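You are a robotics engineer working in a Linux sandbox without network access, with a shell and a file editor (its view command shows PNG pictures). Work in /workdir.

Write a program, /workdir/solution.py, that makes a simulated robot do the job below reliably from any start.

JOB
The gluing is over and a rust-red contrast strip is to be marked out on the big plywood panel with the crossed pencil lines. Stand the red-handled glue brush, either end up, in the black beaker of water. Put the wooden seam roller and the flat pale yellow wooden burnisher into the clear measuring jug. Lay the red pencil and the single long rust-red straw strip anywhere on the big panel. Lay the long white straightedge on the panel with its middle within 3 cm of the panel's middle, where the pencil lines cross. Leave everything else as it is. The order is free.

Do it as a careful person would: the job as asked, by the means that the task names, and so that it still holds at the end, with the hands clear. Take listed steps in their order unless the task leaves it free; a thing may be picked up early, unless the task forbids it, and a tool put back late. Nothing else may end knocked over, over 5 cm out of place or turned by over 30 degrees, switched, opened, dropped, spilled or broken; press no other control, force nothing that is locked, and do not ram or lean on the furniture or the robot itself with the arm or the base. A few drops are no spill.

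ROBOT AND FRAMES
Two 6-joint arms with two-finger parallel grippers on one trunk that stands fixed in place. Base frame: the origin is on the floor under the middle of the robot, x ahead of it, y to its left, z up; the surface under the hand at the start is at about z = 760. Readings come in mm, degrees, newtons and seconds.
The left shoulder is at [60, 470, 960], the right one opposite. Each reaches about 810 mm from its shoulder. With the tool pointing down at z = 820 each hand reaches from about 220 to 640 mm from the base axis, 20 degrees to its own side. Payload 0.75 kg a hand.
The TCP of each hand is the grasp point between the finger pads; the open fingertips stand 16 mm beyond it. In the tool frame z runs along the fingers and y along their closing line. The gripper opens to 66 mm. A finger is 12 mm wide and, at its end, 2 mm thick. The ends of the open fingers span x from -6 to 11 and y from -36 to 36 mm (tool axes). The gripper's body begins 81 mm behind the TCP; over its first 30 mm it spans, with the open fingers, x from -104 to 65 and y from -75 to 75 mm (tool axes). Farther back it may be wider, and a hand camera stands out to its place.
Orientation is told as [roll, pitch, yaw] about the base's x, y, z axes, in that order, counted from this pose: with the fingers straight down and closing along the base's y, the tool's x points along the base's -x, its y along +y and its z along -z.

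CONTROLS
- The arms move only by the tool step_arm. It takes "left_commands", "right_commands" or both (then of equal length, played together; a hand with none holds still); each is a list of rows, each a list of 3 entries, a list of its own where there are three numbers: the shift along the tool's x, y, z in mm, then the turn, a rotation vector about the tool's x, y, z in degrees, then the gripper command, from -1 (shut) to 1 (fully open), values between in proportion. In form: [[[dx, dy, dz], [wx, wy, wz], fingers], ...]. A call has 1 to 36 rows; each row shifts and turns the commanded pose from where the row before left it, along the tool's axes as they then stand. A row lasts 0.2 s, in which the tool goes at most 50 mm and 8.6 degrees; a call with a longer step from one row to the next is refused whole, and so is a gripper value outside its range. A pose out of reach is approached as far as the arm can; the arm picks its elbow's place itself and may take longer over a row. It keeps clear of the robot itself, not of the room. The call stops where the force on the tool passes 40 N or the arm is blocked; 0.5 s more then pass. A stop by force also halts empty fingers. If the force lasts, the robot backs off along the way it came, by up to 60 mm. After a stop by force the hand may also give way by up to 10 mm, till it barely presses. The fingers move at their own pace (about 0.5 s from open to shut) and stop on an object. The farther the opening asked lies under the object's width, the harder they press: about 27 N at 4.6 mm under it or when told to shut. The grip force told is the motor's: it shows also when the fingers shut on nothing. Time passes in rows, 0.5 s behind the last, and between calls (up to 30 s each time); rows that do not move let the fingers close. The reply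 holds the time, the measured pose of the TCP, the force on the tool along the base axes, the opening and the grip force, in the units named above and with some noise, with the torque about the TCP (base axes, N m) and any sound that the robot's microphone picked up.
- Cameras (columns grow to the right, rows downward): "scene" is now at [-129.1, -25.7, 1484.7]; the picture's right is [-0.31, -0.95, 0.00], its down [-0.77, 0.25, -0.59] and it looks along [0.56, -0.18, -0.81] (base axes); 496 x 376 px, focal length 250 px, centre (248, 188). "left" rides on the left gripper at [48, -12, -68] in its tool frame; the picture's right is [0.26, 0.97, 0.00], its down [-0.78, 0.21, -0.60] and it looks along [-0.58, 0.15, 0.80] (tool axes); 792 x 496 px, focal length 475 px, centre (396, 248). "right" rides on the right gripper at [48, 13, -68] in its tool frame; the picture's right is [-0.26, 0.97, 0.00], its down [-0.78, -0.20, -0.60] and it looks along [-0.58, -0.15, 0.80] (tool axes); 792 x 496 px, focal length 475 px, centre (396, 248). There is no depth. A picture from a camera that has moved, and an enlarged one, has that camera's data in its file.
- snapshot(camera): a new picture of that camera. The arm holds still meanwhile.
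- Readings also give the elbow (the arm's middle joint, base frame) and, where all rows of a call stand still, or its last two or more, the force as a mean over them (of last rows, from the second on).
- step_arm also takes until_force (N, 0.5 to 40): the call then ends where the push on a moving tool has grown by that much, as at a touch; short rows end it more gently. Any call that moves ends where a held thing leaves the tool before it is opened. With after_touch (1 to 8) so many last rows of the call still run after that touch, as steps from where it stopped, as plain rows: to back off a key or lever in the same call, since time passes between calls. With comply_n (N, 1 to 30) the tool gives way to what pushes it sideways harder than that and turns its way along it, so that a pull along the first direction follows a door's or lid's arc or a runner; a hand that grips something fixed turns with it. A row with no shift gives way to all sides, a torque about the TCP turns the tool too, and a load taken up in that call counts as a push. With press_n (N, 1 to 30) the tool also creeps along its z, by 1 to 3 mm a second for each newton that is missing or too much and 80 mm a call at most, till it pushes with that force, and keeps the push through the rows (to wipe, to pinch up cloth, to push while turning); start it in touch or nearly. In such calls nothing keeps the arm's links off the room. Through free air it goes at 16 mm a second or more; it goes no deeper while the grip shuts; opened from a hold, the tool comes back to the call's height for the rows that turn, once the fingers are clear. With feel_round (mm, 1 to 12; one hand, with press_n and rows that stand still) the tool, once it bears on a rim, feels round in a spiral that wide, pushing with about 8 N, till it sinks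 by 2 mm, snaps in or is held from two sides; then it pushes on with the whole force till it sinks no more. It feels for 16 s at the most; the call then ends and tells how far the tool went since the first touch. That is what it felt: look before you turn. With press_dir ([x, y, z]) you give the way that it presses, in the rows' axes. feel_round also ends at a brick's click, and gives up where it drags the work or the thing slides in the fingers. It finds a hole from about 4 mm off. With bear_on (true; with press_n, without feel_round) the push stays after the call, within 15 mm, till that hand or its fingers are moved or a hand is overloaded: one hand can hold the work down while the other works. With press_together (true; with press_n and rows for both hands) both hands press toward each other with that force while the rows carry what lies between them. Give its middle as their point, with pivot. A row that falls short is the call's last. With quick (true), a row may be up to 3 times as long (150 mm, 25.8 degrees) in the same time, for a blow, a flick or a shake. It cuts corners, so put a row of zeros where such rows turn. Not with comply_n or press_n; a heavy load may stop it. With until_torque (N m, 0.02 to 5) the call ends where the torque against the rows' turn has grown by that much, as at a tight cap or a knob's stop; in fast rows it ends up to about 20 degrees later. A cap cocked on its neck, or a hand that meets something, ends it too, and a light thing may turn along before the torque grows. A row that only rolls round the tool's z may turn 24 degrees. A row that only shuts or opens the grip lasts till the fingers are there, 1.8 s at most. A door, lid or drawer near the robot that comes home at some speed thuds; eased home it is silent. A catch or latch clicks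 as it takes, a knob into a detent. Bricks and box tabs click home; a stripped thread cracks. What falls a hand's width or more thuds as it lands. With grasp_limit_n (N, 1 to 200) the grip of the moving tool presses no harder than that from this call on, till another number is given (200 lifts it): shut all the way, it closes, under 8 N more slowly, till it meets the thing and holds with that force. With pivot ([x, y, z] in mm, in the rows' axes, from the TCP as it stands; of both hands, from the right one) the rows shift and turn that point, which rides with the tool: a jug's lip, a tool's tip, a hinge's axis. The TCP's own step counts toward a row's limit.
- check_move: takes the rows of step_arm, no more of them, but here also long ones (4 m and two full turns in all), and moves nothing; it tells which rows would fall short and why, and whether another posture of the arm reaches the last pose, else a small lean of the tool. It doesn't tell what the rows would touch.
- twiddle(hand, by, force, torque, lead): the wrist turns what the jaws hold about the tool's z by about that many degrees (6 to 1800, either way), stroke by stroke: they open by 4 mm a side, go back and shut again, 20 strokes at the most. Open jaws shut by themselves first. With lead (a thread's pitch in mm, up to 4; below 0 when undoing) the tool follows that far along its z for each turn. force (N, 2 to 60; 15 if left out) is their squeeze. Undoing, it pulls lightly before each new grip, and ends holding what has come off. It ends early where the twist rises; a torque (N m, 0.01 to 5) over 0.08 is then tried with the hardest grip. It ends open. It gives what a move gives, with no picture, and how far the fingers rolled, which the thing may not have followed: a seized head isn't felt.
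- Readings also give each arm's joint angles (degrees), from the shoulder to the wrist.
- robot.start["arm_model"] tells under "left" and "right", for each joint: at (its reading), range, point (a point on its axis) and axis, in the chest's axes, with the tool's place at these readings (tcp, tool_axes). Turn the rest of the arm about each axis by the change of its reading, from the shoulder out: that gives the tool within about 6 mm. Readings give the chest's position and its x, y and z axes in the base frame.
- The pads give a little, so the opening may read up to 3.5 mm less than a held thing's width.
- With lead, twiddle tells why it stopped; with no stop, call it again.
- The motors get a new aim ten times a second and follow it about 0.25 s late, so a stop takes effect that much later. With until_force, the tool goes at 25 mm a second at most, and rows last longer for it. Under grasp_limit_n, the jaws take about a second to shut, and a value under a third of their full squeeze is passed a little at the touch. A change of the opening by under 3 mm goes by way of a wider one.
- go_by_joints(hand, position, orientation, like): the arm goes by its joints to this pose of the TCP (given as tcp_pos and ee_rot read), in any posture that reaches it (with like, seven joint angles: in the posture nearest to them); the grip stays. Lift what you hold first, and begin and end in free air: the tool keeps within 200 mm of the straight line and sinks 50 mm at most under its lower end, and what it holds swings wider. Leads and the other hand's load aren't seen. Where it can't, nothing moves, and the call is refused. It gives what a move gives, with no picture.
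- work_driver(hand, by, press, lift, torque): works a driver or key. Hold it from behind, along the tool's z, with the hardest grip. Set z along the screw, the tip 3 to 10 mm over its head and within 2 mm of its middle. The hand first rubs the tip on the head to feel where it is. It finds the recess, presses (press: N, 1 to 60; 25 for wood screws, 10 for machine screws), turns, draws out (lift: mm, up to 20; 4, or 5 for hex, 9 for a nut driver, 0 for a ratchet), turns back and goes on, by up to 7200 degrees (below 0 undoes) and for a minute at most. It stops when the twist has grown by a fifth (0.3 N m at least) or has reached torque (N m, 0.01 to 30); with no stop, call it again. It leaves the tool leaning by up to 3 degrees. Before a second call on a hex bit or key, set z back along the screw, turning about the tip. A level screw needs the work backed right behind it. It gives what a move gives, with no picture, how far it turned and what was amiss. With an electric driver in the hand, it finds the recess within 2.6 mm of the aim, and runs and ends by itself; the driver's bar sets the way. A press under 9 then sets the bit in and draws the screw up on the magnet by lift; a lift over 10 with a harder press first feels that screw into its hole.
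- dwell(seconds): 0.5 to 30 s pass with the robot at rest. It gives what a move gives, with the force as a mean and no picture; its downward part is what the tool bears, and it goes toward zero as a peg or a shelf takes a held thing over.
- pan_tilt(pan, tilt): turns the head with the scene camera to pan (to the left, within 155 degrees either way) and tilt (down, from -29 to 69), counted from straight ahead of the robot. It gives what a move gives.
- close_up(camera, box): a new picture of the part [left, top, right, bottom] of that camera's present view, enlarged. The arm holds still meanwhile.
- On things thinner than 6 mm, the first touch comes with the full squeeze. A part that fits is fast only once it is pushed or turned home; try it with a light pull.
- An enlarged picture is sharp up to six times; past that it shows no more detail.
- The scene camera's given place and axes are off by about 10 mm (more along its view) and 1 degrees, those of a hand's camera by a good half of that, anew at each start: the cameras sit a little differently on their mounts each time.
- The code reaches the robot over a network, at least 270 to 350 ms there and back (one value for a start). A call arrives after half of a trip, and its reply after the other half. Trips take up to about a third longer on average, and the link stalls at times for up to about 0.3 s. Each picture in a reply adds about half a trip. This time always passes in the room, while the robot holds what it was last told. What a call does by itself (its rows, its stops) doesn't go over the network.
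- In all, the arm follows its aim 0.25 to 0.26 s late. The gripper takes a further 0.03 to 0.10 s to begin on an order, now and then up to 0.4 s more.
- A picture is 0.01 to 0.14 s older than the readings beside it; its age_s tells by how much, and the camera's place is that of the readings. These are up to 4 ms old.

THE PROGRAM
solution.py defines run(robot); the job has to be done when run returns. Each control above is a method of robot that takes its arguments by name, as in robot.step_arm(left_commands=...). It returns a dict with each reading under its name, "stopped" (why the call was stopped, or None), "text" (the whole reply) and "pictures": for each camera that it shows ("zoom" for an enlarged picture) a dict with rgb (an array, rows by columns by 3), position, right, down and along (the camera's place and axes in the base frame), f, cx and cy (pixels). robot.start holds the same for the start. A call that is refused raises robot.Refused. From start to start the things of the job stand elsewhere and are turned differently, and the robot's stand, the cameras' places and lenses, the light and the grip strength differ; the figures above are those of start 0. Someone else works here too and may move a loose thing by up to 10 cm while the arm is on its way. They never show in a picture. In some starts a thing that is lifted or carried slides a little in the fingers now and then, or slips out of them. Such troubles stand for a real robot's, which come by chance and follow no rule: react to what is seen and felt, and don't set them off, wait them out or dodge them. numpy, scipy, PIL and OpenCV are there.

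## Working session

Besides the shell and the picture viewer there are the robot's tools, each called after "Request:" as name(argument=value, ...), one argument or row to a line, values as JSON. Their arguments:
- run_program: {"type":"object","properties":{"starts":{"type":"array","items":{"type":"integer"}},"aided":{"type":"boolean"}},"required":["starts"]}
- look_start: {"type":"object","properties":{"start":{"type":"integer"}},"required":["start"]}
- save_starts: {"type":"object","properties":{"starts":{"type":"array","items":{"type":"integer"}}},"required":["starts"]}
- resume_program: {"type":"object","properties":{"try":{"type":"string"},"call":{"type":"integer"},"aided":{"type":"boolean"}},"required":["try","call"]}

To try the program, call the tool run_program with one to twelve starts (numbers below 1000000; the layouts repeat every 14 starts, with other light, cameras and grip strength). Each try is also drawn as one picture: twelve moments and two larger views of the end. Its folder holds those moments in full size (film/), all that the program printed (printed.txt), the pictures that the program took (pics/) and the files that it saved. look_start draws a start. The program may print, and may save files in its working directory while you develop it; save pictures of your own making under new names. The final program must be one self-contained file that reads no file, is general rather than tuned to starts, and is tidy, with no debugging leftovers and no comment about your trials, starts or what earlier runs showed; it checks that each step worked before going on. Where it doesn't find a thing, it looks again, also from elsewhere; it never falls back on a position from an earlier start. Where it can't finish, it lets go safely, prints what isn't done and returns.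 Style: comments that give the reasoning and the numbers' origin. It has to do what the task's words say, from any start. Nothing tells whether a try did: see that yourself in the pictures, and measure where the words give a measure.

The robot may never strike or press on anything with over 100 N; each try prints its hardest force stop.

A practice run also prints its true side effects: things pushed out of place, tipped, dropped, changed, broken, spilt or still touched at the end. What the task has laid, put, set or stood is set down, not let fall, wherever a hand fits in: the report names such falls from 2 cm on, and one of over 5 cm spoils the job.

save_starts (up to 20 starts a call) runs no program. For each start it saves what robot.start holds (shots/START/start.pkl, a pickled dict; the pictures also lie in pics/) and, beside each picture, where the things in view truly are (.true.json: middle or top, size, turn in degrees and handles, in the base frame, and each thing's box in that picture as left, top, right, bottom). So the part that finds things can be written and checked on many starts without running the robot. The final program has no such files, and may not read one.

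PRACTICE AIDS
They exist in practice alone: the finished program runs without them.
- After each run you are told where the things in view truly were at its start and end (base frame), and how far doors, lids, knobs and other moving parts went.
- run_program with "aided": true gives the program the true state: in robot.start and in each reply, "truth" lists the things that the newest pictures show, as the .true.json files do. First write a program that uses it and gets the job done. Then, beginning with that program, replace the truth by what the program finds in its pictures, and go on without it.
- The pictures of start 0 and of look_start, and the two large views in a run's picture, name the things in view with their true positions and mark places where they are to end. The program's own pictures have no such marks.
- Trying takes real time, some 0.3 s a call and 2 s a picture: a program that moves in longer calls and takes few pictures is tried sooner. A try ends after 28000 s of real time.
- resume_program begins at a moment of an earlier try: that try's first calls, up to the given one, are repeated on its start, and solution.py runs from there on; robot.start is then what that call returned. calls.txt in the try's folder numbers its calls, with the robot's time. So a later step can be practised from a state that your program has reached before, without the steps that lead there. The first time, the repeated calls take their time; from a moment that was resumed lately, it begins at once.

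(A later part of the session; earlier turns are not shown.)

Request:
run_program(
  starts=[234,227,208,207,229,235],
)

```text
start 234: the program ran to its end; ended at 1412 s after 529 calls; force stops 0; side effects: none; picture: runs/027_start234/film.png
truly, at the start (base frame, mm): red glue brush middle [558.0, -322.0, 773.0], turned -10.0 degrees; black mixing beaker middle [400.0, -370.0, 803.0], turned 90.0 degrees; wooden seam roller middle [592.0, -193.0, 782.0], turned 90.0 degrees; measuring jug middle [405.0, 40.0, 832.0], turned -180.0 degrees; boxwood burnisher middle [502.0, -169.0, 774.0], turned 90.0 degrees; pencil middle [507.0, -493.0, 764.0], turned 149.0 degrees; pencilled plywood panel middle [599.0, -201.0, 765.0], turned 135.0 degrees; rust stock straw middle [500.0, -530.0, 761.0], its own corners [[640.0, -529.0, 762.0], [360.0, -522.0, 760.0], [360.0, -531.0, 760.0], [640.0, -538.0, 762.0]], 100% lying open; white straightedge middle [572.0, -70.0, 773.0], turned 90.0 degrees; press hand wheel middle [491.0, 535.0, 1016.0], turned to 0.0 degrees (shut 0.0, open 2088.0); press platen middle [485.0, 535.0, 858.0], slid to 0.0 (shut 0.0, open 58.0); mint nozzle cap middle [400.0, 250.0, 919.0], turned 90.0 degrees; trimmed straw wedge middle [454.0, -267.0, 769.0], its own corners [[528.0, -257.0, 769.0], [379.0, -272.0, 769.0], [380.0, -280.0, 769.0], [528.0, -258.0, 769.0]], 100% lying open; white glue bottle middle [400.0, 250.0, 833.0], turned 90.0 degrees; seam roller wheel middle [526.0, -199.0, 784.0], turned to -2.4 degrees (shut 0.0, open 360.0); veneer slip middle [640.0, -410.0, 760.0], turned 145.0 degrees
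truly, at the end (base frame, mm): red glue brush middle [414.0, -349.0, 843.0], turned -122.0 degrees; black mixing beaker middle [400.0, -370.0, 803.0], turned 90.0 degrees; wooden seam roller middle [559.0, -224.0, 782.0], turned -2.0 degrees; measuring jug middle [405.0, 40.0, 832.0], turned -180.0 degrees; boxwood burnisher middle [502.0, -171.0, 774.0], turned 90.0 degrees; pencil middle [614.0, -118.0, 773.0], turned 9.0 degrees; pencilled plywood panel middle [600.0, -200.0, 765.0], turned 135.0 degrees; rust stock straw middle [587.0, -262.0, 788.0], its own corners [[719.0, -228.0, 770.0], [457.0, -295.0, 821.0], [459.0, -303.0, 819.0], [720.0, -237.0, 769.0]], 100% lying open; white straightedge middle [594.0, -68.0, 773.0], turned 92.0 degrees; press hand wheel middle [491.0, 535.0, 1016.0], turned to 0.0 degrees (shut 0.0, open 2088.0); press platen middle [485.0, 535.0, 858.0], slid to 0.0 (shut 0.0, open 58.0); mint nozzle cap middle [400.0, 250.0, 919.0], turned 90.0 degrees; white glue bottle middle [400.0, 250.0, 833.0], turned 90.0 degrees; small hammer middle [504.0, -655.0, 771.0], turned 28.0 degrees; trimmed straw wedge middle [454.0, -266.0, 769.0], its own corners [[529.0, -256.0, 769.0], [379.0, -271.0, 769.0], [380.0, -279.0, 769.0], [529.0, -257.0, 769.0]], 100% lying open
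truly, parts that move: press hand wheel turns from 0 (shut) to 2088 (open) degrees: 0 at the start, 0 to 0 on the way, 0 at the end; press platen slides from 0 (shut) to 58 (open) mm: 0 at the start, 0 to 0 on the way, 0 at the end; seam roller wheel turns from 0 (shut) to 360 (open) degrees: -2.4 at the start, -12.4 to -2.4 on the way, -10.2 at the end
Not done: seam roller, burnisher, straightedge

start 227: the program ran to its end; ended at 583 s after 261 calls; force stops 0; side effects: none; picture: runs/027_start227/film.png
truly, at the start (base frame, mm): red glue brush middle [575.0, -327.0, 773.0], turned -5.0 degrees; black mixing beaker middle [400.0, -420.0, 803.0], turned 90.0 degrees; wooden seam roller middle [591.0, -244.0, 782.0], turned 90.0 degrees; measuring jug middle [405.0, -10.0, 832.0], turned 180.0 degrees; boxwood burnisher middle [418.0, -234.0, 772.0], turned -10.0 degrees; pencil middle [582.0, -570.0, 764.0], turned -159.0 degrees; pencilled plywood panel middle [599.0, -251.0, 765.0], turned 135.0 degrees; rust stock straw middle [500.0, -580.0, 761.0], its own corners [[640.0, -579.0, 762.0], [360.0, -572.0, 760.0], [360.0, -581.0, 760.0], [640.0, -588.0, 762.0]], 100% lying open; white straightedge middle [572.0, -120.0, 773.0], turned 90.0 degrees; press hand wheel middle [491.0, 485.0, 1016.0], turned to 0.0 degrees (shut 0.0, open 2088.0); press platen middle [485.0, 485.0, 858.0], slid to 0.0 (shut 0.0, open 58.0); mint nozzle cap middle [400.0, 200.0, 919.0], turned 90.0 degrees; trimmed straw wedge middle [454.0, -317.0, 769.0], its own corners [[528.0, -307.0, 769.0], [379.0, -322.0, 769.0], [380.0, -331.0, 769.0], [528.0, -308.0, 769.0]], 100% lying open; white glue bottle middle [400.0, 200.0, 833.0], turned 90.0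 degrees; seam roller wheel middle [525.0, -250.0, 784.0], turned to -2.9 degrees (shut 0.0, open 360.0)
truly, at the end (base frame, mm): red glue brush middle [406.0, -395.0, 843.0], turned -105.0 degrees; black mixing beaker middle [400.0, -420.0, 803.0], turned 90.0 degrees; wooden seam roller middle [432.0, -5.0, 830.0], turned 91.0 degrees; measuring jug middle [405.0, -10.0, 832.0], turned 180.0 degrees; boxwood burnisher middle [427.0, 27.0, 838.0], turned -75.0 degrees; pencil middle [557.0, -357.0, 773.0], turned -173.0 degrees; pencilled plywood panel middle [599.0, -251.0, 765.0], turned 135.0 degrees; rust stock straw middle [551.0, -294.0, 774.0], its own corners [[688.0, -307.0, 770.0], [414.0, -307.0, 769.0], [414.0, -307.0, 778.0], [688.0, -309.0, 779.0]], 100% lying open; white straightedge middle [599.0, -249.0, 773.0], turned 90.0 degrees; press hand wheel middle [491.0, 485.0, 1016.0], turned to 0.0 degrees (shut 0.0, open 2088.0); press platen middle [485.0, 485.0, 858.0], slid to 0.0 (shut 0.0, open 58.0); mint nozzle cap middle [400.0, 200.0, 919.0], turned 90.0 degrees; trimmed straw wedge middle [454.0, -317.0, 769.0], its own corners [[528.0, -306.0, 769.0], [379.0, -323.0, 769.0], [380.0, -331.0, 769.0], [528.0, -307.0, 769.0]], 100% lying open; small hammer middle [504.0, -705.0, 771.0], turned 28.0 degrees; white glue bottle middle [400.0, 200.0, 833.0], turned 90.0 degrees
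truly, parts that move: press hand wheel turns from 0 (shut) to 2088 (open) degrees: 0 at the start, 0 to 0 on the way, 0 at the end; press platen slides from 0 (shut) to 58 (open) mm: 0 at the start, 0 to 0 on the way, 0 at the end; seam roller wheel turns from 0 (shut) to 360 (open) degrees: -2.9 at the start, -215.5 to -1.2 on the way, -215.4 at the end
All six things are in their places.

start 208: the program ran to its end; ended at 607 s after 268 calls; force stops 0; side effects: none; picture: runs/027_start208/film.png
truly, at the start (base frame, mm): red glue brush middle [541.0, -229.0, 773.0], turned -23.0 degrees; black mixing beaker middle [350.0, -320.0, 803.0], turned 90.0 degrees; wooden seam roller middle [541.0, -144.0, 782.0], turned 90.0 degrees; measuring jug middle [355.0, 90.0, 832.0], turned -180.0 degrees; boxwood burnisher middle [360.0, -148.0, 772.0], turned 141.0 degrees; pencil middle [365.0, -469.0, 764.0], turned 5.0 degrees; pencilled plywood panel middle [549.0, -151.0, 765.0], turned 135.0 degrees; rust stock straw middle [450.0, -480.0, 761.0], its own corners [[590.0, -478.0, 760.0], [310.0, -472.0, 760.0], [310.0, -481.0, 760.0], [590.0, -487.0, 760.0]], 100% lying open; white straightedge middle [611.0, -67.0, 773.0], turned 90.0 degrees; press hand wheel middle [441.0, 585.0, 1016.0], turned to 0.0 degrees (shut 0.0, open 2088.0); mint nozzle cap middle [350.0, 300.0, 919.0], turned 90.0 degrees; press platen middle [435.0, 585.0, 858.0], slid to 0.0 (shut 0.0, open 58.0); white glue bottle middle [350.0, 300.0, 833.0], turned 90.0 degrees; trimmed straw wedge middle [404.0, -217.0, 769.0], its own corners [[478.0, -207.0, 769.0], [329.0, -222.0, 769.0], [330.0, -230.0, 769.0], [478.0, -208.0, 769.0]], 100% lying open; seam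 roller wheel middle [475.0, -150.0, 784.0], turned to -2.9 degrees (shut 0.0, open 360.0); white glue dish middle [570.0, 250.0, 774.0], turned 90.0 degrees
truly, at the end (base frame, mm): red glue brush middle [353.0, -295.0, 843.0], turned -97.0 degrees; black mixing beaker middle [350.0, -320.0, 803.0], turned 90.0 degrees; wooden seam roller middle [372.0, 104.0, 833.0], turned 125.0 degrees; measuring jug middle [355.0, 90.0, 832.0], turned -180.0 degrees; boxwood burnisher middle [361.0, 80.0, 825.0], turned -34.0 degrees; pencil middle [499.0, -254.0, 773.0], turned 2.0 degrees; pencilled plywood panel middle [550.0, -149.0, 765.0], turned 135.0 degrees; white straightedge middle [546.0, -148.0, 773.0], turned 90.0 degrees; press hand wheel middle [441.0, 585.0, 1016.0], turned to 0.0 degrees (shut 0.0, open 2088.0); mint nozzle cap middle [350.0, 300.0, 919.0], turned 90.0 degrees; press platen middle [435.0, 585.0, 858.0], slid to 0.0 (shut 0.0, open 58.0); small hammer middle [454.0, -605.0, 771.0], turned 28.0 degrees; white glue bottle middle [350.0, 300.0, 833.0], turned 90.0 degrees; white glue dish middle [570.0, 250.0, 774.0], turned 90.0 degrees; masking tape roll middle [700.0, -460.0, 886.0], turned 70.0 degrees
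truly, parts that move: press hand wheel turns from 0 (shut) to 2088 (open) degrees: 0 at the start, 0 to 0 on the way, 0 at the end; press platen slides from 0 (shut) to 58 (open) mm: 0 at the start, 0 to 0 on the way, 0 at the end; seam roller wheel turns from 0 (shut) to 360 (open) degrees: -2.9 at the start, -2.9 to 377.4 on the way, 222.6 at the end
Looking again: the seam roller is not where it was seen
All six things are in their places.

start 207: the program ran to its end; ended at 763 s after 342 calls; force stops 0; side effects: none; picture: runs/027_start207/film.png
truly, at the start (base frame, mm): red glue brush middle [561.0, -306.0, 773.0], turned -23.0 degrees; black mixing beaker middle [400.0, -370.0, 803.0], turned 90.0 degrees; wooden seam roller middle [592.0, -193.0, 782.0], turned 90.0 degrees; measuring jug middle [413.0, 108.0, 832.0], turned -4.0 degrees; boxwood burnisher middle [502.0, -169.0, 774.0], turned 90.0 degrees; pencil middle [464.0, -495.0, 764.0], turned 177.0 degrees; pencilled plywood panel middle [599.0, -201.0, 765.0], turned 135.0 degrees; rust stock straw middle [500.0, -530.0, 760.0], its own corners [[640.0, -528.0, 760.0], [360.0, -522.0, 760.0], [360.0, -531.0, 760.0], [640.0, -537.0, 760.0]], 100% lying open; white straightedge middle [572.0, -70.0, 773.0], turned 90.0 degrees; press hand wheel middle [491.0, 535.0, 1016.0], turned to 0.0 degrees (shut 0.0, open 2088.0); mint nozzle cap middle [400.0, 250.0, 919.0], turned 90.0 degrees; press platen middle [485.0, 535.0, 858.0], slid to 0.0 (shut 0.0, open 58.0); trimmed straw wedge middle [454.0, -267.0, 769.0], its own corners [[528.0, -257.0, 769.0], [379.0, -272.0, 769.0], [380.0, -280.0, 769.0], [528.0, -258.0, 769.0]], 100% lying open; white glue bottle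 middle [400.0, 250.0, 833.0], turned 90.0 degrees; seam roller wheel middle [526.0, -199.0, 784.0], turned to -2.4 degrees (shut 0.0, open 360.0)
truly, at the end (base frame, mm): red glue brush middle [402.0, -345.0, 843.0], turned -93.0 degrees; black mixing beaker middle [400.0, -370.0, 803.0], turned 90.0 degrees; wooden seam roller middle [401.0, 118.0, 833.0], turned 134.0 degrees; measuring jug middle [412.0, 107.0, 832.0], turned -4.0 degrees; boxwood burnisher middle [399.0, 141.0, 836.0], turned -148.0 degrees; pencil middle [546.0, -309.0, 773.0], turned 177.0 degrees; pencilled plywood panel middle [599.0, -201.0, 765.0], turned 135.0 degrees; rust stock straw middle [547.0, -257.0, 771.0], its own corners [[686.0, -263.0, 773.0], [408.0, -250.0, 769.0], [408.0, -259.0, 771.0], [684.0, -271.0, 769.0]], 100% lying open; white straightedge middle [593.0, -199.0, 773.0], turned 89.0 degrees; press hand wheel middle [491.0, 535.0, 1016.0], turned to 0.0 degrees (shut 0.0, open 2088.0); mint nozzle cap middle [400.0, 250.0, 919.0], turned 90.0 degrees; press platen middle [485.0, 535.0, 858.0], slid to 0.0 (shut 0.0, open 58.0); small hammer middle [504.0, -655.0, 771.0], turned 28.0 degrees; white glue bottle middle [400.0, 250.0, 833.0], turned 90.0 degrees; trimmed straw wedge middle [454.0, -267.0, 769.0], its own corners [[529.0, -259.0, 769.0], [379.0, -270.0, 769.0], [380.0, -279.0, 769.0], [529.0, -260.0, 769.0]], 100% lying open
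truly, parts that move: press hand wheel turns from 0 (shut) to 2088 (open) degrees: 0 at the start, 0 to 0 on the way, 0 at the end; press platen slides from 0 (shut) to 58 (open) mm: 0 at the start, 0 to 0 on the way, 0 at the end; seam roller wheel turns from 0 (shut) to 360 (open) degrees: -2.4 at the start, -210.2 to -1 on the way, -210.2 at the end
Looking again: the burnisher slipped out
Looking again: stopped in row 1 (right hand): the held thing left the tool; the commanded pose is now the measured one
Looking again: the burnisher slipped out
Looking again: stopped in row 1 (right hand): the held thing left the tool; the commanded pose is now the measured one
Looking again: the straightedge slipped out
All six things are in their places.

start 229: the program ran to its end; ended at 632 s after 278 calls; force stops 0; side effects: none; picture: runs/027_start229/film.png
truly, at the start (base frame, mm): red glue brush middle [482.0, -300.0, 773.0], turned -6.0 degrees; black mixing beaker middle [350.0, -370.0, 803.0], turned 90.0 degrees; wooden seam roller middle [541.0, -194.0, 782.0], turned 90.0 degrees; measuring jug middle [355.0, 40.0, 832.0], turned 180.0 degrees; boxwood burnisher middle [343.0, -157.0, 764.0], turned -148.0 degrees; pencil middle [504.0, -515.0, 764.0], turned -10.0 degrees; pencilled plywood panel middle [549.0, -201.0, 765.0], turned 135.0 degrees; rust stock straw middle [450.0, -530.0, 761.0], its own corners [[590.0, -529.0, 760.0], [310.0, -522.0, 760.0], [310.0, -531.0, 760.0], [590.0, -538.0, 760.0]], 100% lying open; white straightedge middle [467.0, -62.0, 771.0], turned 90.0 degrees; press hand wheel middle [441.0, 535.0, 1016.0], turned to 0.0 degrees (shut 0.0, open 2088.0); press platen middle [435.0, 535.0,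 858.0], slid to 0.0 (shut 0.0, open 58.0); mint nozzle cap middle [350.0, 250.0, 919.0], turned 90.0 degrees; trimmed straw wedge middle [404.0, -267.0, 769.0], its own corners [[478.0, -257.0, 769.0], [329.0, -272.0, 769.0], [330.0, -281.0, 769.0], [478.0, -258.0, 769.0]], 100% lying open; white glue bottle middle [350.0, 250.0, 833.0], turned 90.0 degrees; seam roller wheel middle [475.0, -200.0, 784.0], turned to -2.3 degrees (shut 0.0, open 360.0); golden straw coaster middle [675.0, 480.0, 765.0], turned 92.0 degrees
truly, at the end (base frame, mm): red glue brush middle [342.0, -346.0, 843.0], turned -72.0 degrees; black mixing beaker middle [350.0, -370.0, 803.0], turned 90.0 degrees; wooden seam roller middle [364.0, 48.0, 833.0], turned -168.0 degrees; measuring jug middle [355.0, 40.0, 832.0], turned -180.0 degrees; boxwood burnisher middle [411.0, 45.0, 838.0], turned 140.0 degrees; pencil middle [490.0, -311.0, 773.0], turned -4.0 degrees; pencilled plywood panel middle [549.0, -201.0, 765.0], turned 135.0 degrees; rust stock straw middle [497.0, -258.0, 772.0], its own corners [[635.0, -276.0, 769.0], [358.0, -251.0, 769.0], [359.0, -242.0, 769.0], [636.0, -268.0, 772.0]], 100% lying open; white straightedge middle [547.0, -201.0, 773.0], turned 90.0 degrees; press hand wheel middle [441.0, 535.0, 1016.0], turned to 0.0 degrees (shut 0.0, open 2088.0); press platen middle [435.0, 535.0, 858.0], slid to 0.0 (shut 0.0, open 58.0); mint nozzle cap middle [350.0, 250.0, 919.0], turned 90.0 degrees; white glue bottle middle [350.0, 250.0, 833.0], turned 90.0 degrees; small hammer middle [454.0, -655.0, 771.0], turned 28.0 degrees; trimmed straw wedge middle [404.0, -267.0, 769.0], its own corners [[478.0, -257.0, 769.0], [329.0, -271.0, 769.0], [330.0, -280.0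, 769.0], [478.0, -258.0, 769.0]], 100% lying open; golden straw coaster middle [675.0, 480.0, 765.0], turned 92.0 degrees
truly, parts that move: press hand wheel turns from 0 (shut) to 2088 (open) degrees: 0 at the start, 0 to 0 on the way, 0 at the end; press platen slides from 0 (shut) to 58 (open) mm: 0 at the start, 0 to 0 on the way, 0 at the end; seam roller wheel turns from 0 (shut) to 360 (open) degrees: -2.3 at the start, -101.6 to -2.3 on the way, -101.6 at the end
All six things are in their places.

start 235: the program ran to its end; ended at 747 s after 344 calls; force stops 0; side effects: none; picture: runs/027_start235/film.png
truly, at the start (base frame, mm): red glue brush middle [560.0, -306.0, 773.0], turned -23.0 degrees; black mixing beaker middle [400.0, -370.0, 803.0], turned 90.0 degrees; wooden seam roller middle [592.0, -193.0, 782.0], turned 90.0 degrees; measuring jug middle [413.0, 108.0, 832.0], turned -4.0 degrees; boxwood burnisher middle [502.0, -170.0, 774.0], turned 90.0 degrees; pencil middle [464.0, -495.0, 764.0], turned 177.0 degrees; pencilled plywood panel middle [599.0, -201.0, 765.0], turned 135.0 degrees; rust stock straw middle [500.0, -530.0, 760.0], its own corners [[640.0, -529.0, 760.0], [360.0, -522.0, 760.0], [360.0, -531.0, 760.0], [640.0, -538.0, 760.0]], 100% lying open; white straightedge middle [572.0, -70.0, 773.0], turned 90.0 degrees; press hand wheel middle [491.0, 535.0, 1016.0], turned to 0.0 degrees (shut 0.0, open 2088.0); press platen middle [485.0, 535.0, 858.0], slid to 0.0 (shut 0.0, open 58.0); mint nozzle cap middle [400.0, 250.0, 919.0], turned 90.0 degrees; white glue bottle middle [400.0, 250.0, 833.0], turned 90.0 degrees; trimmed straw wedge middle [454.0, -267.0, 769.0], its own corners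 [[528.0, -257.0, 769.0], [379.0, -272.0, 769.0], [380.0, -281.0, 769.0], [528.0, -258.0, 769.0]], 100% lying open; seam roller wheel middle [526.0, -199.0, 784.0], turned to -2.4 degrees (shut 0.0, open 360.0)
truly, at the end (base frame, mm): red glue brush middle [390.0, -347.0, 843.0], turned -66.0 degrees; black mixing beaker middle [400.0, -370.0, 803.0], turned 90.0 degrees; wooden seam roller middle [400.0, 120.0, 832.0], turned 129.0 degrees; measuring jug middle [412.0, 107.0, 832.0], turned -4.0 degrees; boxwood burnisher middle [384.0, 87.0, 828.0], turned -16.0 degrees; pencil middle [586.0, -320.0, 773.0], turned 27.0 degrees; pencilled plywood panel middle [599.0, -201.0, 765.0], turned 135.0 degrees; rust stock straw middle [580.0, -258.0, 773.0], its own corners [[713.0, -216.0, 772.0], [445.0, -289.0, 769.0], [447.0, -298.0, 769.0], [716.0, -224.0, 769.0]], 100% lying open; white straightedge middle [600.0, -196.0, 773.0], turned 101.0 degrees; press hand wheel middle [491.0, 535.0, 1016.0], turned to 0.0 degrees (shut 0.0, open 2088.0); press platen middle [485.0, 535.0, 858.0], slid to 0.0 (shut 0.0, open 58.0); mint nozzle cap middle [400.0, 250.0, 919.0], turned 90.0 degrees; small hammer middle [504.0, -655.0, 771.0], turned 28.0 degrees; white glue bottle middle [400.0, 250.0, 833.0], turned 90.0 degrees; trimmed straw wedge middle [454.0, -267.0, 769.0], its own corners [[528.0, -259.0, 769.0], [378.0, -271.0, 769.0], [379.0, -279.0, 769.0], [528.0, -260.0, 769.0]], 100% lying open
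truly, parts that move: press hand wheel turns from 0 (shut) to 2088 (open) degrees: 0 at the start, 0 to 0 on the way, 0 at the end; press platen slides from 0 (shut) to 58 (open) mm: 0 at the start, 0 to 0 on the way, 0 at the end; seam roller wheel turns from 0 (shut) to 360 (open) degrees: -2.4 at the start, -229.7 to -0.5 on the way, -229.7 at the end
Looking again: the seam roller slipped out
All six things are in their places.
```

```bash
cd /workdir; cat runs/027_start234/notes.txt | head -150; cat runs/027_start234/printed.txt | tail -20; ls runs/027_start234 runs/027_start234/pics | head -80
```

```text
45 things [[brush 0.90] [pencil 0.90] [straight 0.85] [straw 0.85] [roller 0.66] [burnishe 0.64]]
45 vessel jug [422 44] 0.57
45 vessel beaker [401 -366] 0.36
45 straw 1 [[500 -525 760] 178 -203]
45 direct roller 0.91 [8.7 40 0.02 -0.40 24 79 -9.9 -15.7 -6.7 1.5]
45 ideal 10.0 [-49 29 -0.48 0.94 16.7 76 -9.7 -6.3 -9.4 1.3] turning 8.8
45 plan roller 8.8 [-0.04 -9.7 0.24 0.00 -52 -25 -95]
48 hover [2.2 1.4 1.1]
49 seen roller 0.76 3.7 -0.25 -0.30
50 miss 14 [0.18 -0.13 1.2]
51 miss 6 [-0.95 0.87 -0.71]
52 miss 0 [0.15 0.27 -0.79]
53 grip 21 22
56 held [-0.37 0.08 0.29 -0.91] [0.19 0.17]
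56 slid 1.4 20
58 hover [0.33 0.68 -0.23]
60 held [-1.4 -0.75 0.22 0.96] [0.30 0.27]
60 slid 2.5 20
61 miss 20 [-0.38 1.4 -0.21]
62 miss 8 [0.40 -0.75 -3.4]
63 miss 0 [1.2 -0.55 2.2]
72 things [[brush 0.90] [pencil 0.90] [straight 0.85] [straw 0.84] [burnishe 0.70] [roller 0.51]]
72 vessel jug [422 44] 0.57
72 vessel beaker [401 -366] 0.36
72 straw 1 [[500 -525 760] 179 -203]
72 direct roller -1.8 [-47 18.3 -0.72 0.30 19.3 -2.6 -3.2 -3.8 -18.3 9.4]
72 ideal 10.0 [-49 29 -0.48 0.94 16.8 76 -9.1 -6.4 -8.9 1.4] turning -2.1
72 plan roller -1.8 [-47 18.3 -0.72 0.30 19.3 -2.6 -3.2 -3.8 -18.3 9.4]
72 direct burnishe -4.1 [-62 35 -0.18 0.31 11.2 105 -33 26 11.7 2.4]
72 ideal 10.0 [-62 36 1.0 0.14 11.2 117 -43 -9.4 -29 0.59] turning -3.5
72 plan burnishe -3.5 [-12.7 33 -0.56 0.00 16.5 -7.7 -8.2]
72 direct brush 10.0 [-47 0.67 -1.0 0.28 14.0 68 -0.92 -1.2 -9.8 0.00]
72 plan brush 10.0 [-47 0.67 -1.0 0.28 14.0 68 -0.92 -1.2 -9.8 0.00]
75 hover [1.3 2.3 2.6]
76 seen brush 0.87 -1.7 -0.31 0.03
77 miss 14 [0.87 -0.99 -0.97]
78 miss 6 [-1.0 -1.3 -1.0]
79 miss 0 [0.16 -0.59 2.1]
80 grip 11.0 10.6
83 held [0.19 -0.35 0.17 -1.1] [0.32 0.31]
83 slid 2.3 11.0
85 hover [0.71 -1.1 1.2]
86 vessel beaker [-0.11 0.21] 0.35
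88 held [1.6 0.49 -0.30 -0.01] [0.43 0.39]
88 slid 1.7 11.0
89 miss 56 [-0.04 -0.74 -0.11]
90 miss 38 [0.22 1.2 -0.17]
91 miss 12 [0.11 1.5 -0.57]
92 miss 0 [-1.9 -0.02 0.57]
100 standing brush 0.83 [13.7 21 844]
106 things [[pencil 0.90] [straight 0.85] [straw 0.85] [burnishe 0.70] [roller 0.51]]
106 vessel jug [422 44] 0.57
106 vessel beaker [401 -366] 0.31
106 straw 1 [[500 -525 760] 179 -203]
106 direct roller -1.8 [-47 18.3 -0.54 0.53 21 -8.7 2.5 -5.2 -13.9 9.2]
106 ideal 10.0 [-49 29 -0.48 0.94 16.8 76 -9.1 -6.4 -8.9 1.4] turning -2.2
106 plan roller -1.8 [-47 18.3 -0.54 0.53 21 -8.7 2.5 -5.2 -13.9 9.2]
106 direct burnishe -4.1 [-61 35 -0.28 0.08 14.8 150 -36 7.7 -15.0 0.00]
106 ideal 10.0 [-62 36 1.0 0.14 11.2 117 -43 -9.4 -29 0.59] turning -3.6
106 plan burnishe -3.6 [-18.6 14.0 0.52 0.00 5.9 -69 -9.4]
106 plan straight 8.8 [-3.6 28 -0.32 4.1 2.4 -3.6 45]
109 hover [-0.57 3.4 3.0]
110 seen straight 0.81 -2.3 -0.04 0.05
111 miss 14 [0.55 -1.8 -0.52]
112 miss 6 [0.73 -2.0 -1.7]
113 miss 0 [0.94 -0.29 1.3]
114 grip 40 40
117 hover [0.08 0.19 -0.35]
118 miss 20 [1.3 -0.08 2.1]
119 miss 8 [3.5 0.75 12.4]
119 SETBACK something is in the way
120 replan 9.0 [-0.01 -0.09 -0.12 -0.01 4.0 -5.2 45]
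123 hover [-0.16 0.52 -3.3]
124 miss 20 [0.21 -0.27 2.0]
125 miss 8 [3.7 1.3 12.1]
125 SETBACK something is in the way
126 replan 9.0 [-0.01 -0.09 -0.12 -0.01 4.0 -5.2 45]
129 hover [2.4 0.74 5.6]
130 miss 20 [1.6 0.24 -0.00]
131 miss 8 [3.8 1.3 11.4]
131 SETBACK something is in the way
132 replan 9.0 [-0.01 -0.09 -0.12 -0.01 4.0 -5.2 45]
135 hover [2.0 0.73 1.3]
136 miss 20 [-0.49 -0.57 1.2]
137 miss 8 [4.3 1.2 11.3]
137 SETBACK something is in the way
138 replan 9.0 [-0.01 -0.09 -0.12 -0.01 4.0 -5.2 45]
141 hover [0.75 0.73 1.4]
142 miss 20 [0.42 -0.28 0.41]
143 miss 8 [3.6 0.09 11.4]
143 SETBACK something is in the way
147 hover [-4.2 1.1 -5.6]
148 miss 20 [3.5 -1.3 0.65]
149 miss 8 [3.0 0.00 6.7]
150 miss 0 [0.28 0.29 1.7]
159 things [[pencil 0.90] [straight 0.85] [straw 0.84] [burnishe 0.70] [roller 0.51]]
159 vessel jug [422 44] 0.58
159 vessel beaker [401 -366] 0.32
159 straw 1 [[500 -525 760] 179 -203]
159 direct roller -1.9 [-47 18.3 -0.95 0.27 20 -3.7 -4.2 -8.0 -21 8.8]
159 ideal 10.0 [-49 29 -0.48 0.94 16.8 76 -9.1 -6.4 -8.9 1.4] turning -2.2
159 plan roller -1.9 [-47 18.3 -0.95 0.27 20 -3.7 -4.2 -8.0 -21 8.8]
159 direct burnishe -4.1 [-62 37 -0.93 0.77 10.3 103 -26 12.6 33 0.00]
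159 ideal 10.0 [-62 36 1.0 0.14 11.2 117 -43 -9.4 -29 0.59] turning -3.6
159 plan burnishe -3.6 [-20 9.3 0.15 0.00 9.1 -79 -19.9]
159 plan straight 8.6 [-0.93 30 -0.02 4.2 1.2 -5.0 44]
162 hover [-3.3 1.5 -2.1]
163 seen straight 0.82 -2.1 -0.39 0.07
164 miss 14 [1.5 -0.91 2.5]
165 miss 6 [1.7 -1.2 -1.4]
166 miss 0 [-0.70 -0.52 0.88]
167 grip 40 40
170 hover [-2.1 0.67 -3.6]
171 miss 20 [0.62 0.33 4.2]
172 miss 8 [4.6 1.1 11.6]
172 SETBACK something is in the way
173 replan 8.8 [0.12 0.11 -0.71 0.03 1.7 -5.8 44]
176 hover [1.1 -0.79 0.99]
177 miss 20 [0.14 -1.5 0.65]
178 miss 8 [3.6 1.4 11.7]
178 SETBACK something is in the way
179 replan 8.8 [0.12 0.11 -0.71 0.03 1.7 -5.8 44]
182 hover [-0.30 0.70 1.2]
183 miss 20 [-1.4 -0.38 0.36]
184 miss 8 [6.0 1.0 11.2]
184 SETBACK something is in the way
185 replan 8.8 [0.12 0.11 -0.71 0.03 1.7 -5.8 44]
188 hover [0.79 -1.1 -0.90]
189 miss 20 [0.15 0.94 3.2]
190 miss 8 [2.5 1.7 11.3]
190 SETBACK something is in the way
191 replan 8.8 [0.12 0.11 -0.71 0.03 1.7 -5.8 44]
194 hover [1.6 0.81 -0.41]
195 miss 20 [-0.75 0.33 0.15]
196 miss 8 [2.2 0.79 11.4]
196 SETBACK something is in the way
200 hover [-1.0 -1.0 -0.48]
201 miss 20 [-0.53 -0.42 -2.0]
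202 miss 8 [2.1 2.3 4.2]
203 miss 0 [0.15 1.00 1.4]
212 things [[pencil 0.90] [straw 0.85] [straight 0.82] [burnishe 0.70] [roller 0.51]]
212 vessel jug [422 44] 0.58
212 vessel beaker [401 -366] 0.32
212 straw 1 [[500 -525 760] 179 -203]
212 direct roller -2.3 [-47 10.1 -0.89 1.0 30 109 -27 -27 -21 6.8]
212 ideal 10.0 [-49 29 -0.48 0.94 16.8 76 -9.1 -6.4 -8.9 1.4] turning -2.2
212 plan roller -2.2 [3.8 28 -0.36 0.00 55 -25 110]
212 direct burnishe -4.0 [-62 38 -1.0 1.0 7.5 166 -54 25 32 1.1]
212 ideal 10.0 [-62 36 1.0 0.14 11.2 117 -43 -9.4 -29 0.59] turning -3.6
212 plan burnishe -3.6 [-19.5 11.1 0.14 0.00 8.4 -74 -15.1]
Not done: seam roller, burnisher, straightedge
runs/027_start234:
calls.txt
film
film.png
notes.txt
pics
printed.txt
rec.pkl
solution.py
src.py
state.pkl

runs/027_start234/pics:
000_left.json
000_left.png
000_right.json
000_right.png
000_scene.json
000_scene.png
005_scene.json
005_scene.png
006_zoom.json
006_zoom.png
007_zoom.json
007_zoom.png
008_zoom.json
008_zoom.png
009_zoom.json
009_zoom.png
010_zoom.json
010_zoom.png
011_zoom.json
011_zoom.png
012_zoom.json
012_zoom.png
013_zoom.json
013_zoom.png
014_zoom.json
014_zoom.png
016_zoom.json
016_zoom.png
017_zoom.json
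017_zoom.png
018_zoom.json
018_zoom.png
020_right.json
020_right.png
023_right.json
023_right.png
026_right.json
026_right.png
028_right.json
028_right.png
031_right.json
031_right.png
033_right.json
033_right.png
036_right.json
036_right.png
039_right.json
039_right.png
041_right.json
041_right.png
044_right.json
044_right.png
046_right.json
046_right.png
049_zoom.json
049_zoom.png
050_zoom.json
050_zoom.png
051_zoom.json
051_zoom.png
052_zoom.json
052_zoom.png
053_zoom.json
053_zoom.png
054_zoom.json
054_zoom.png
060_right.json
```

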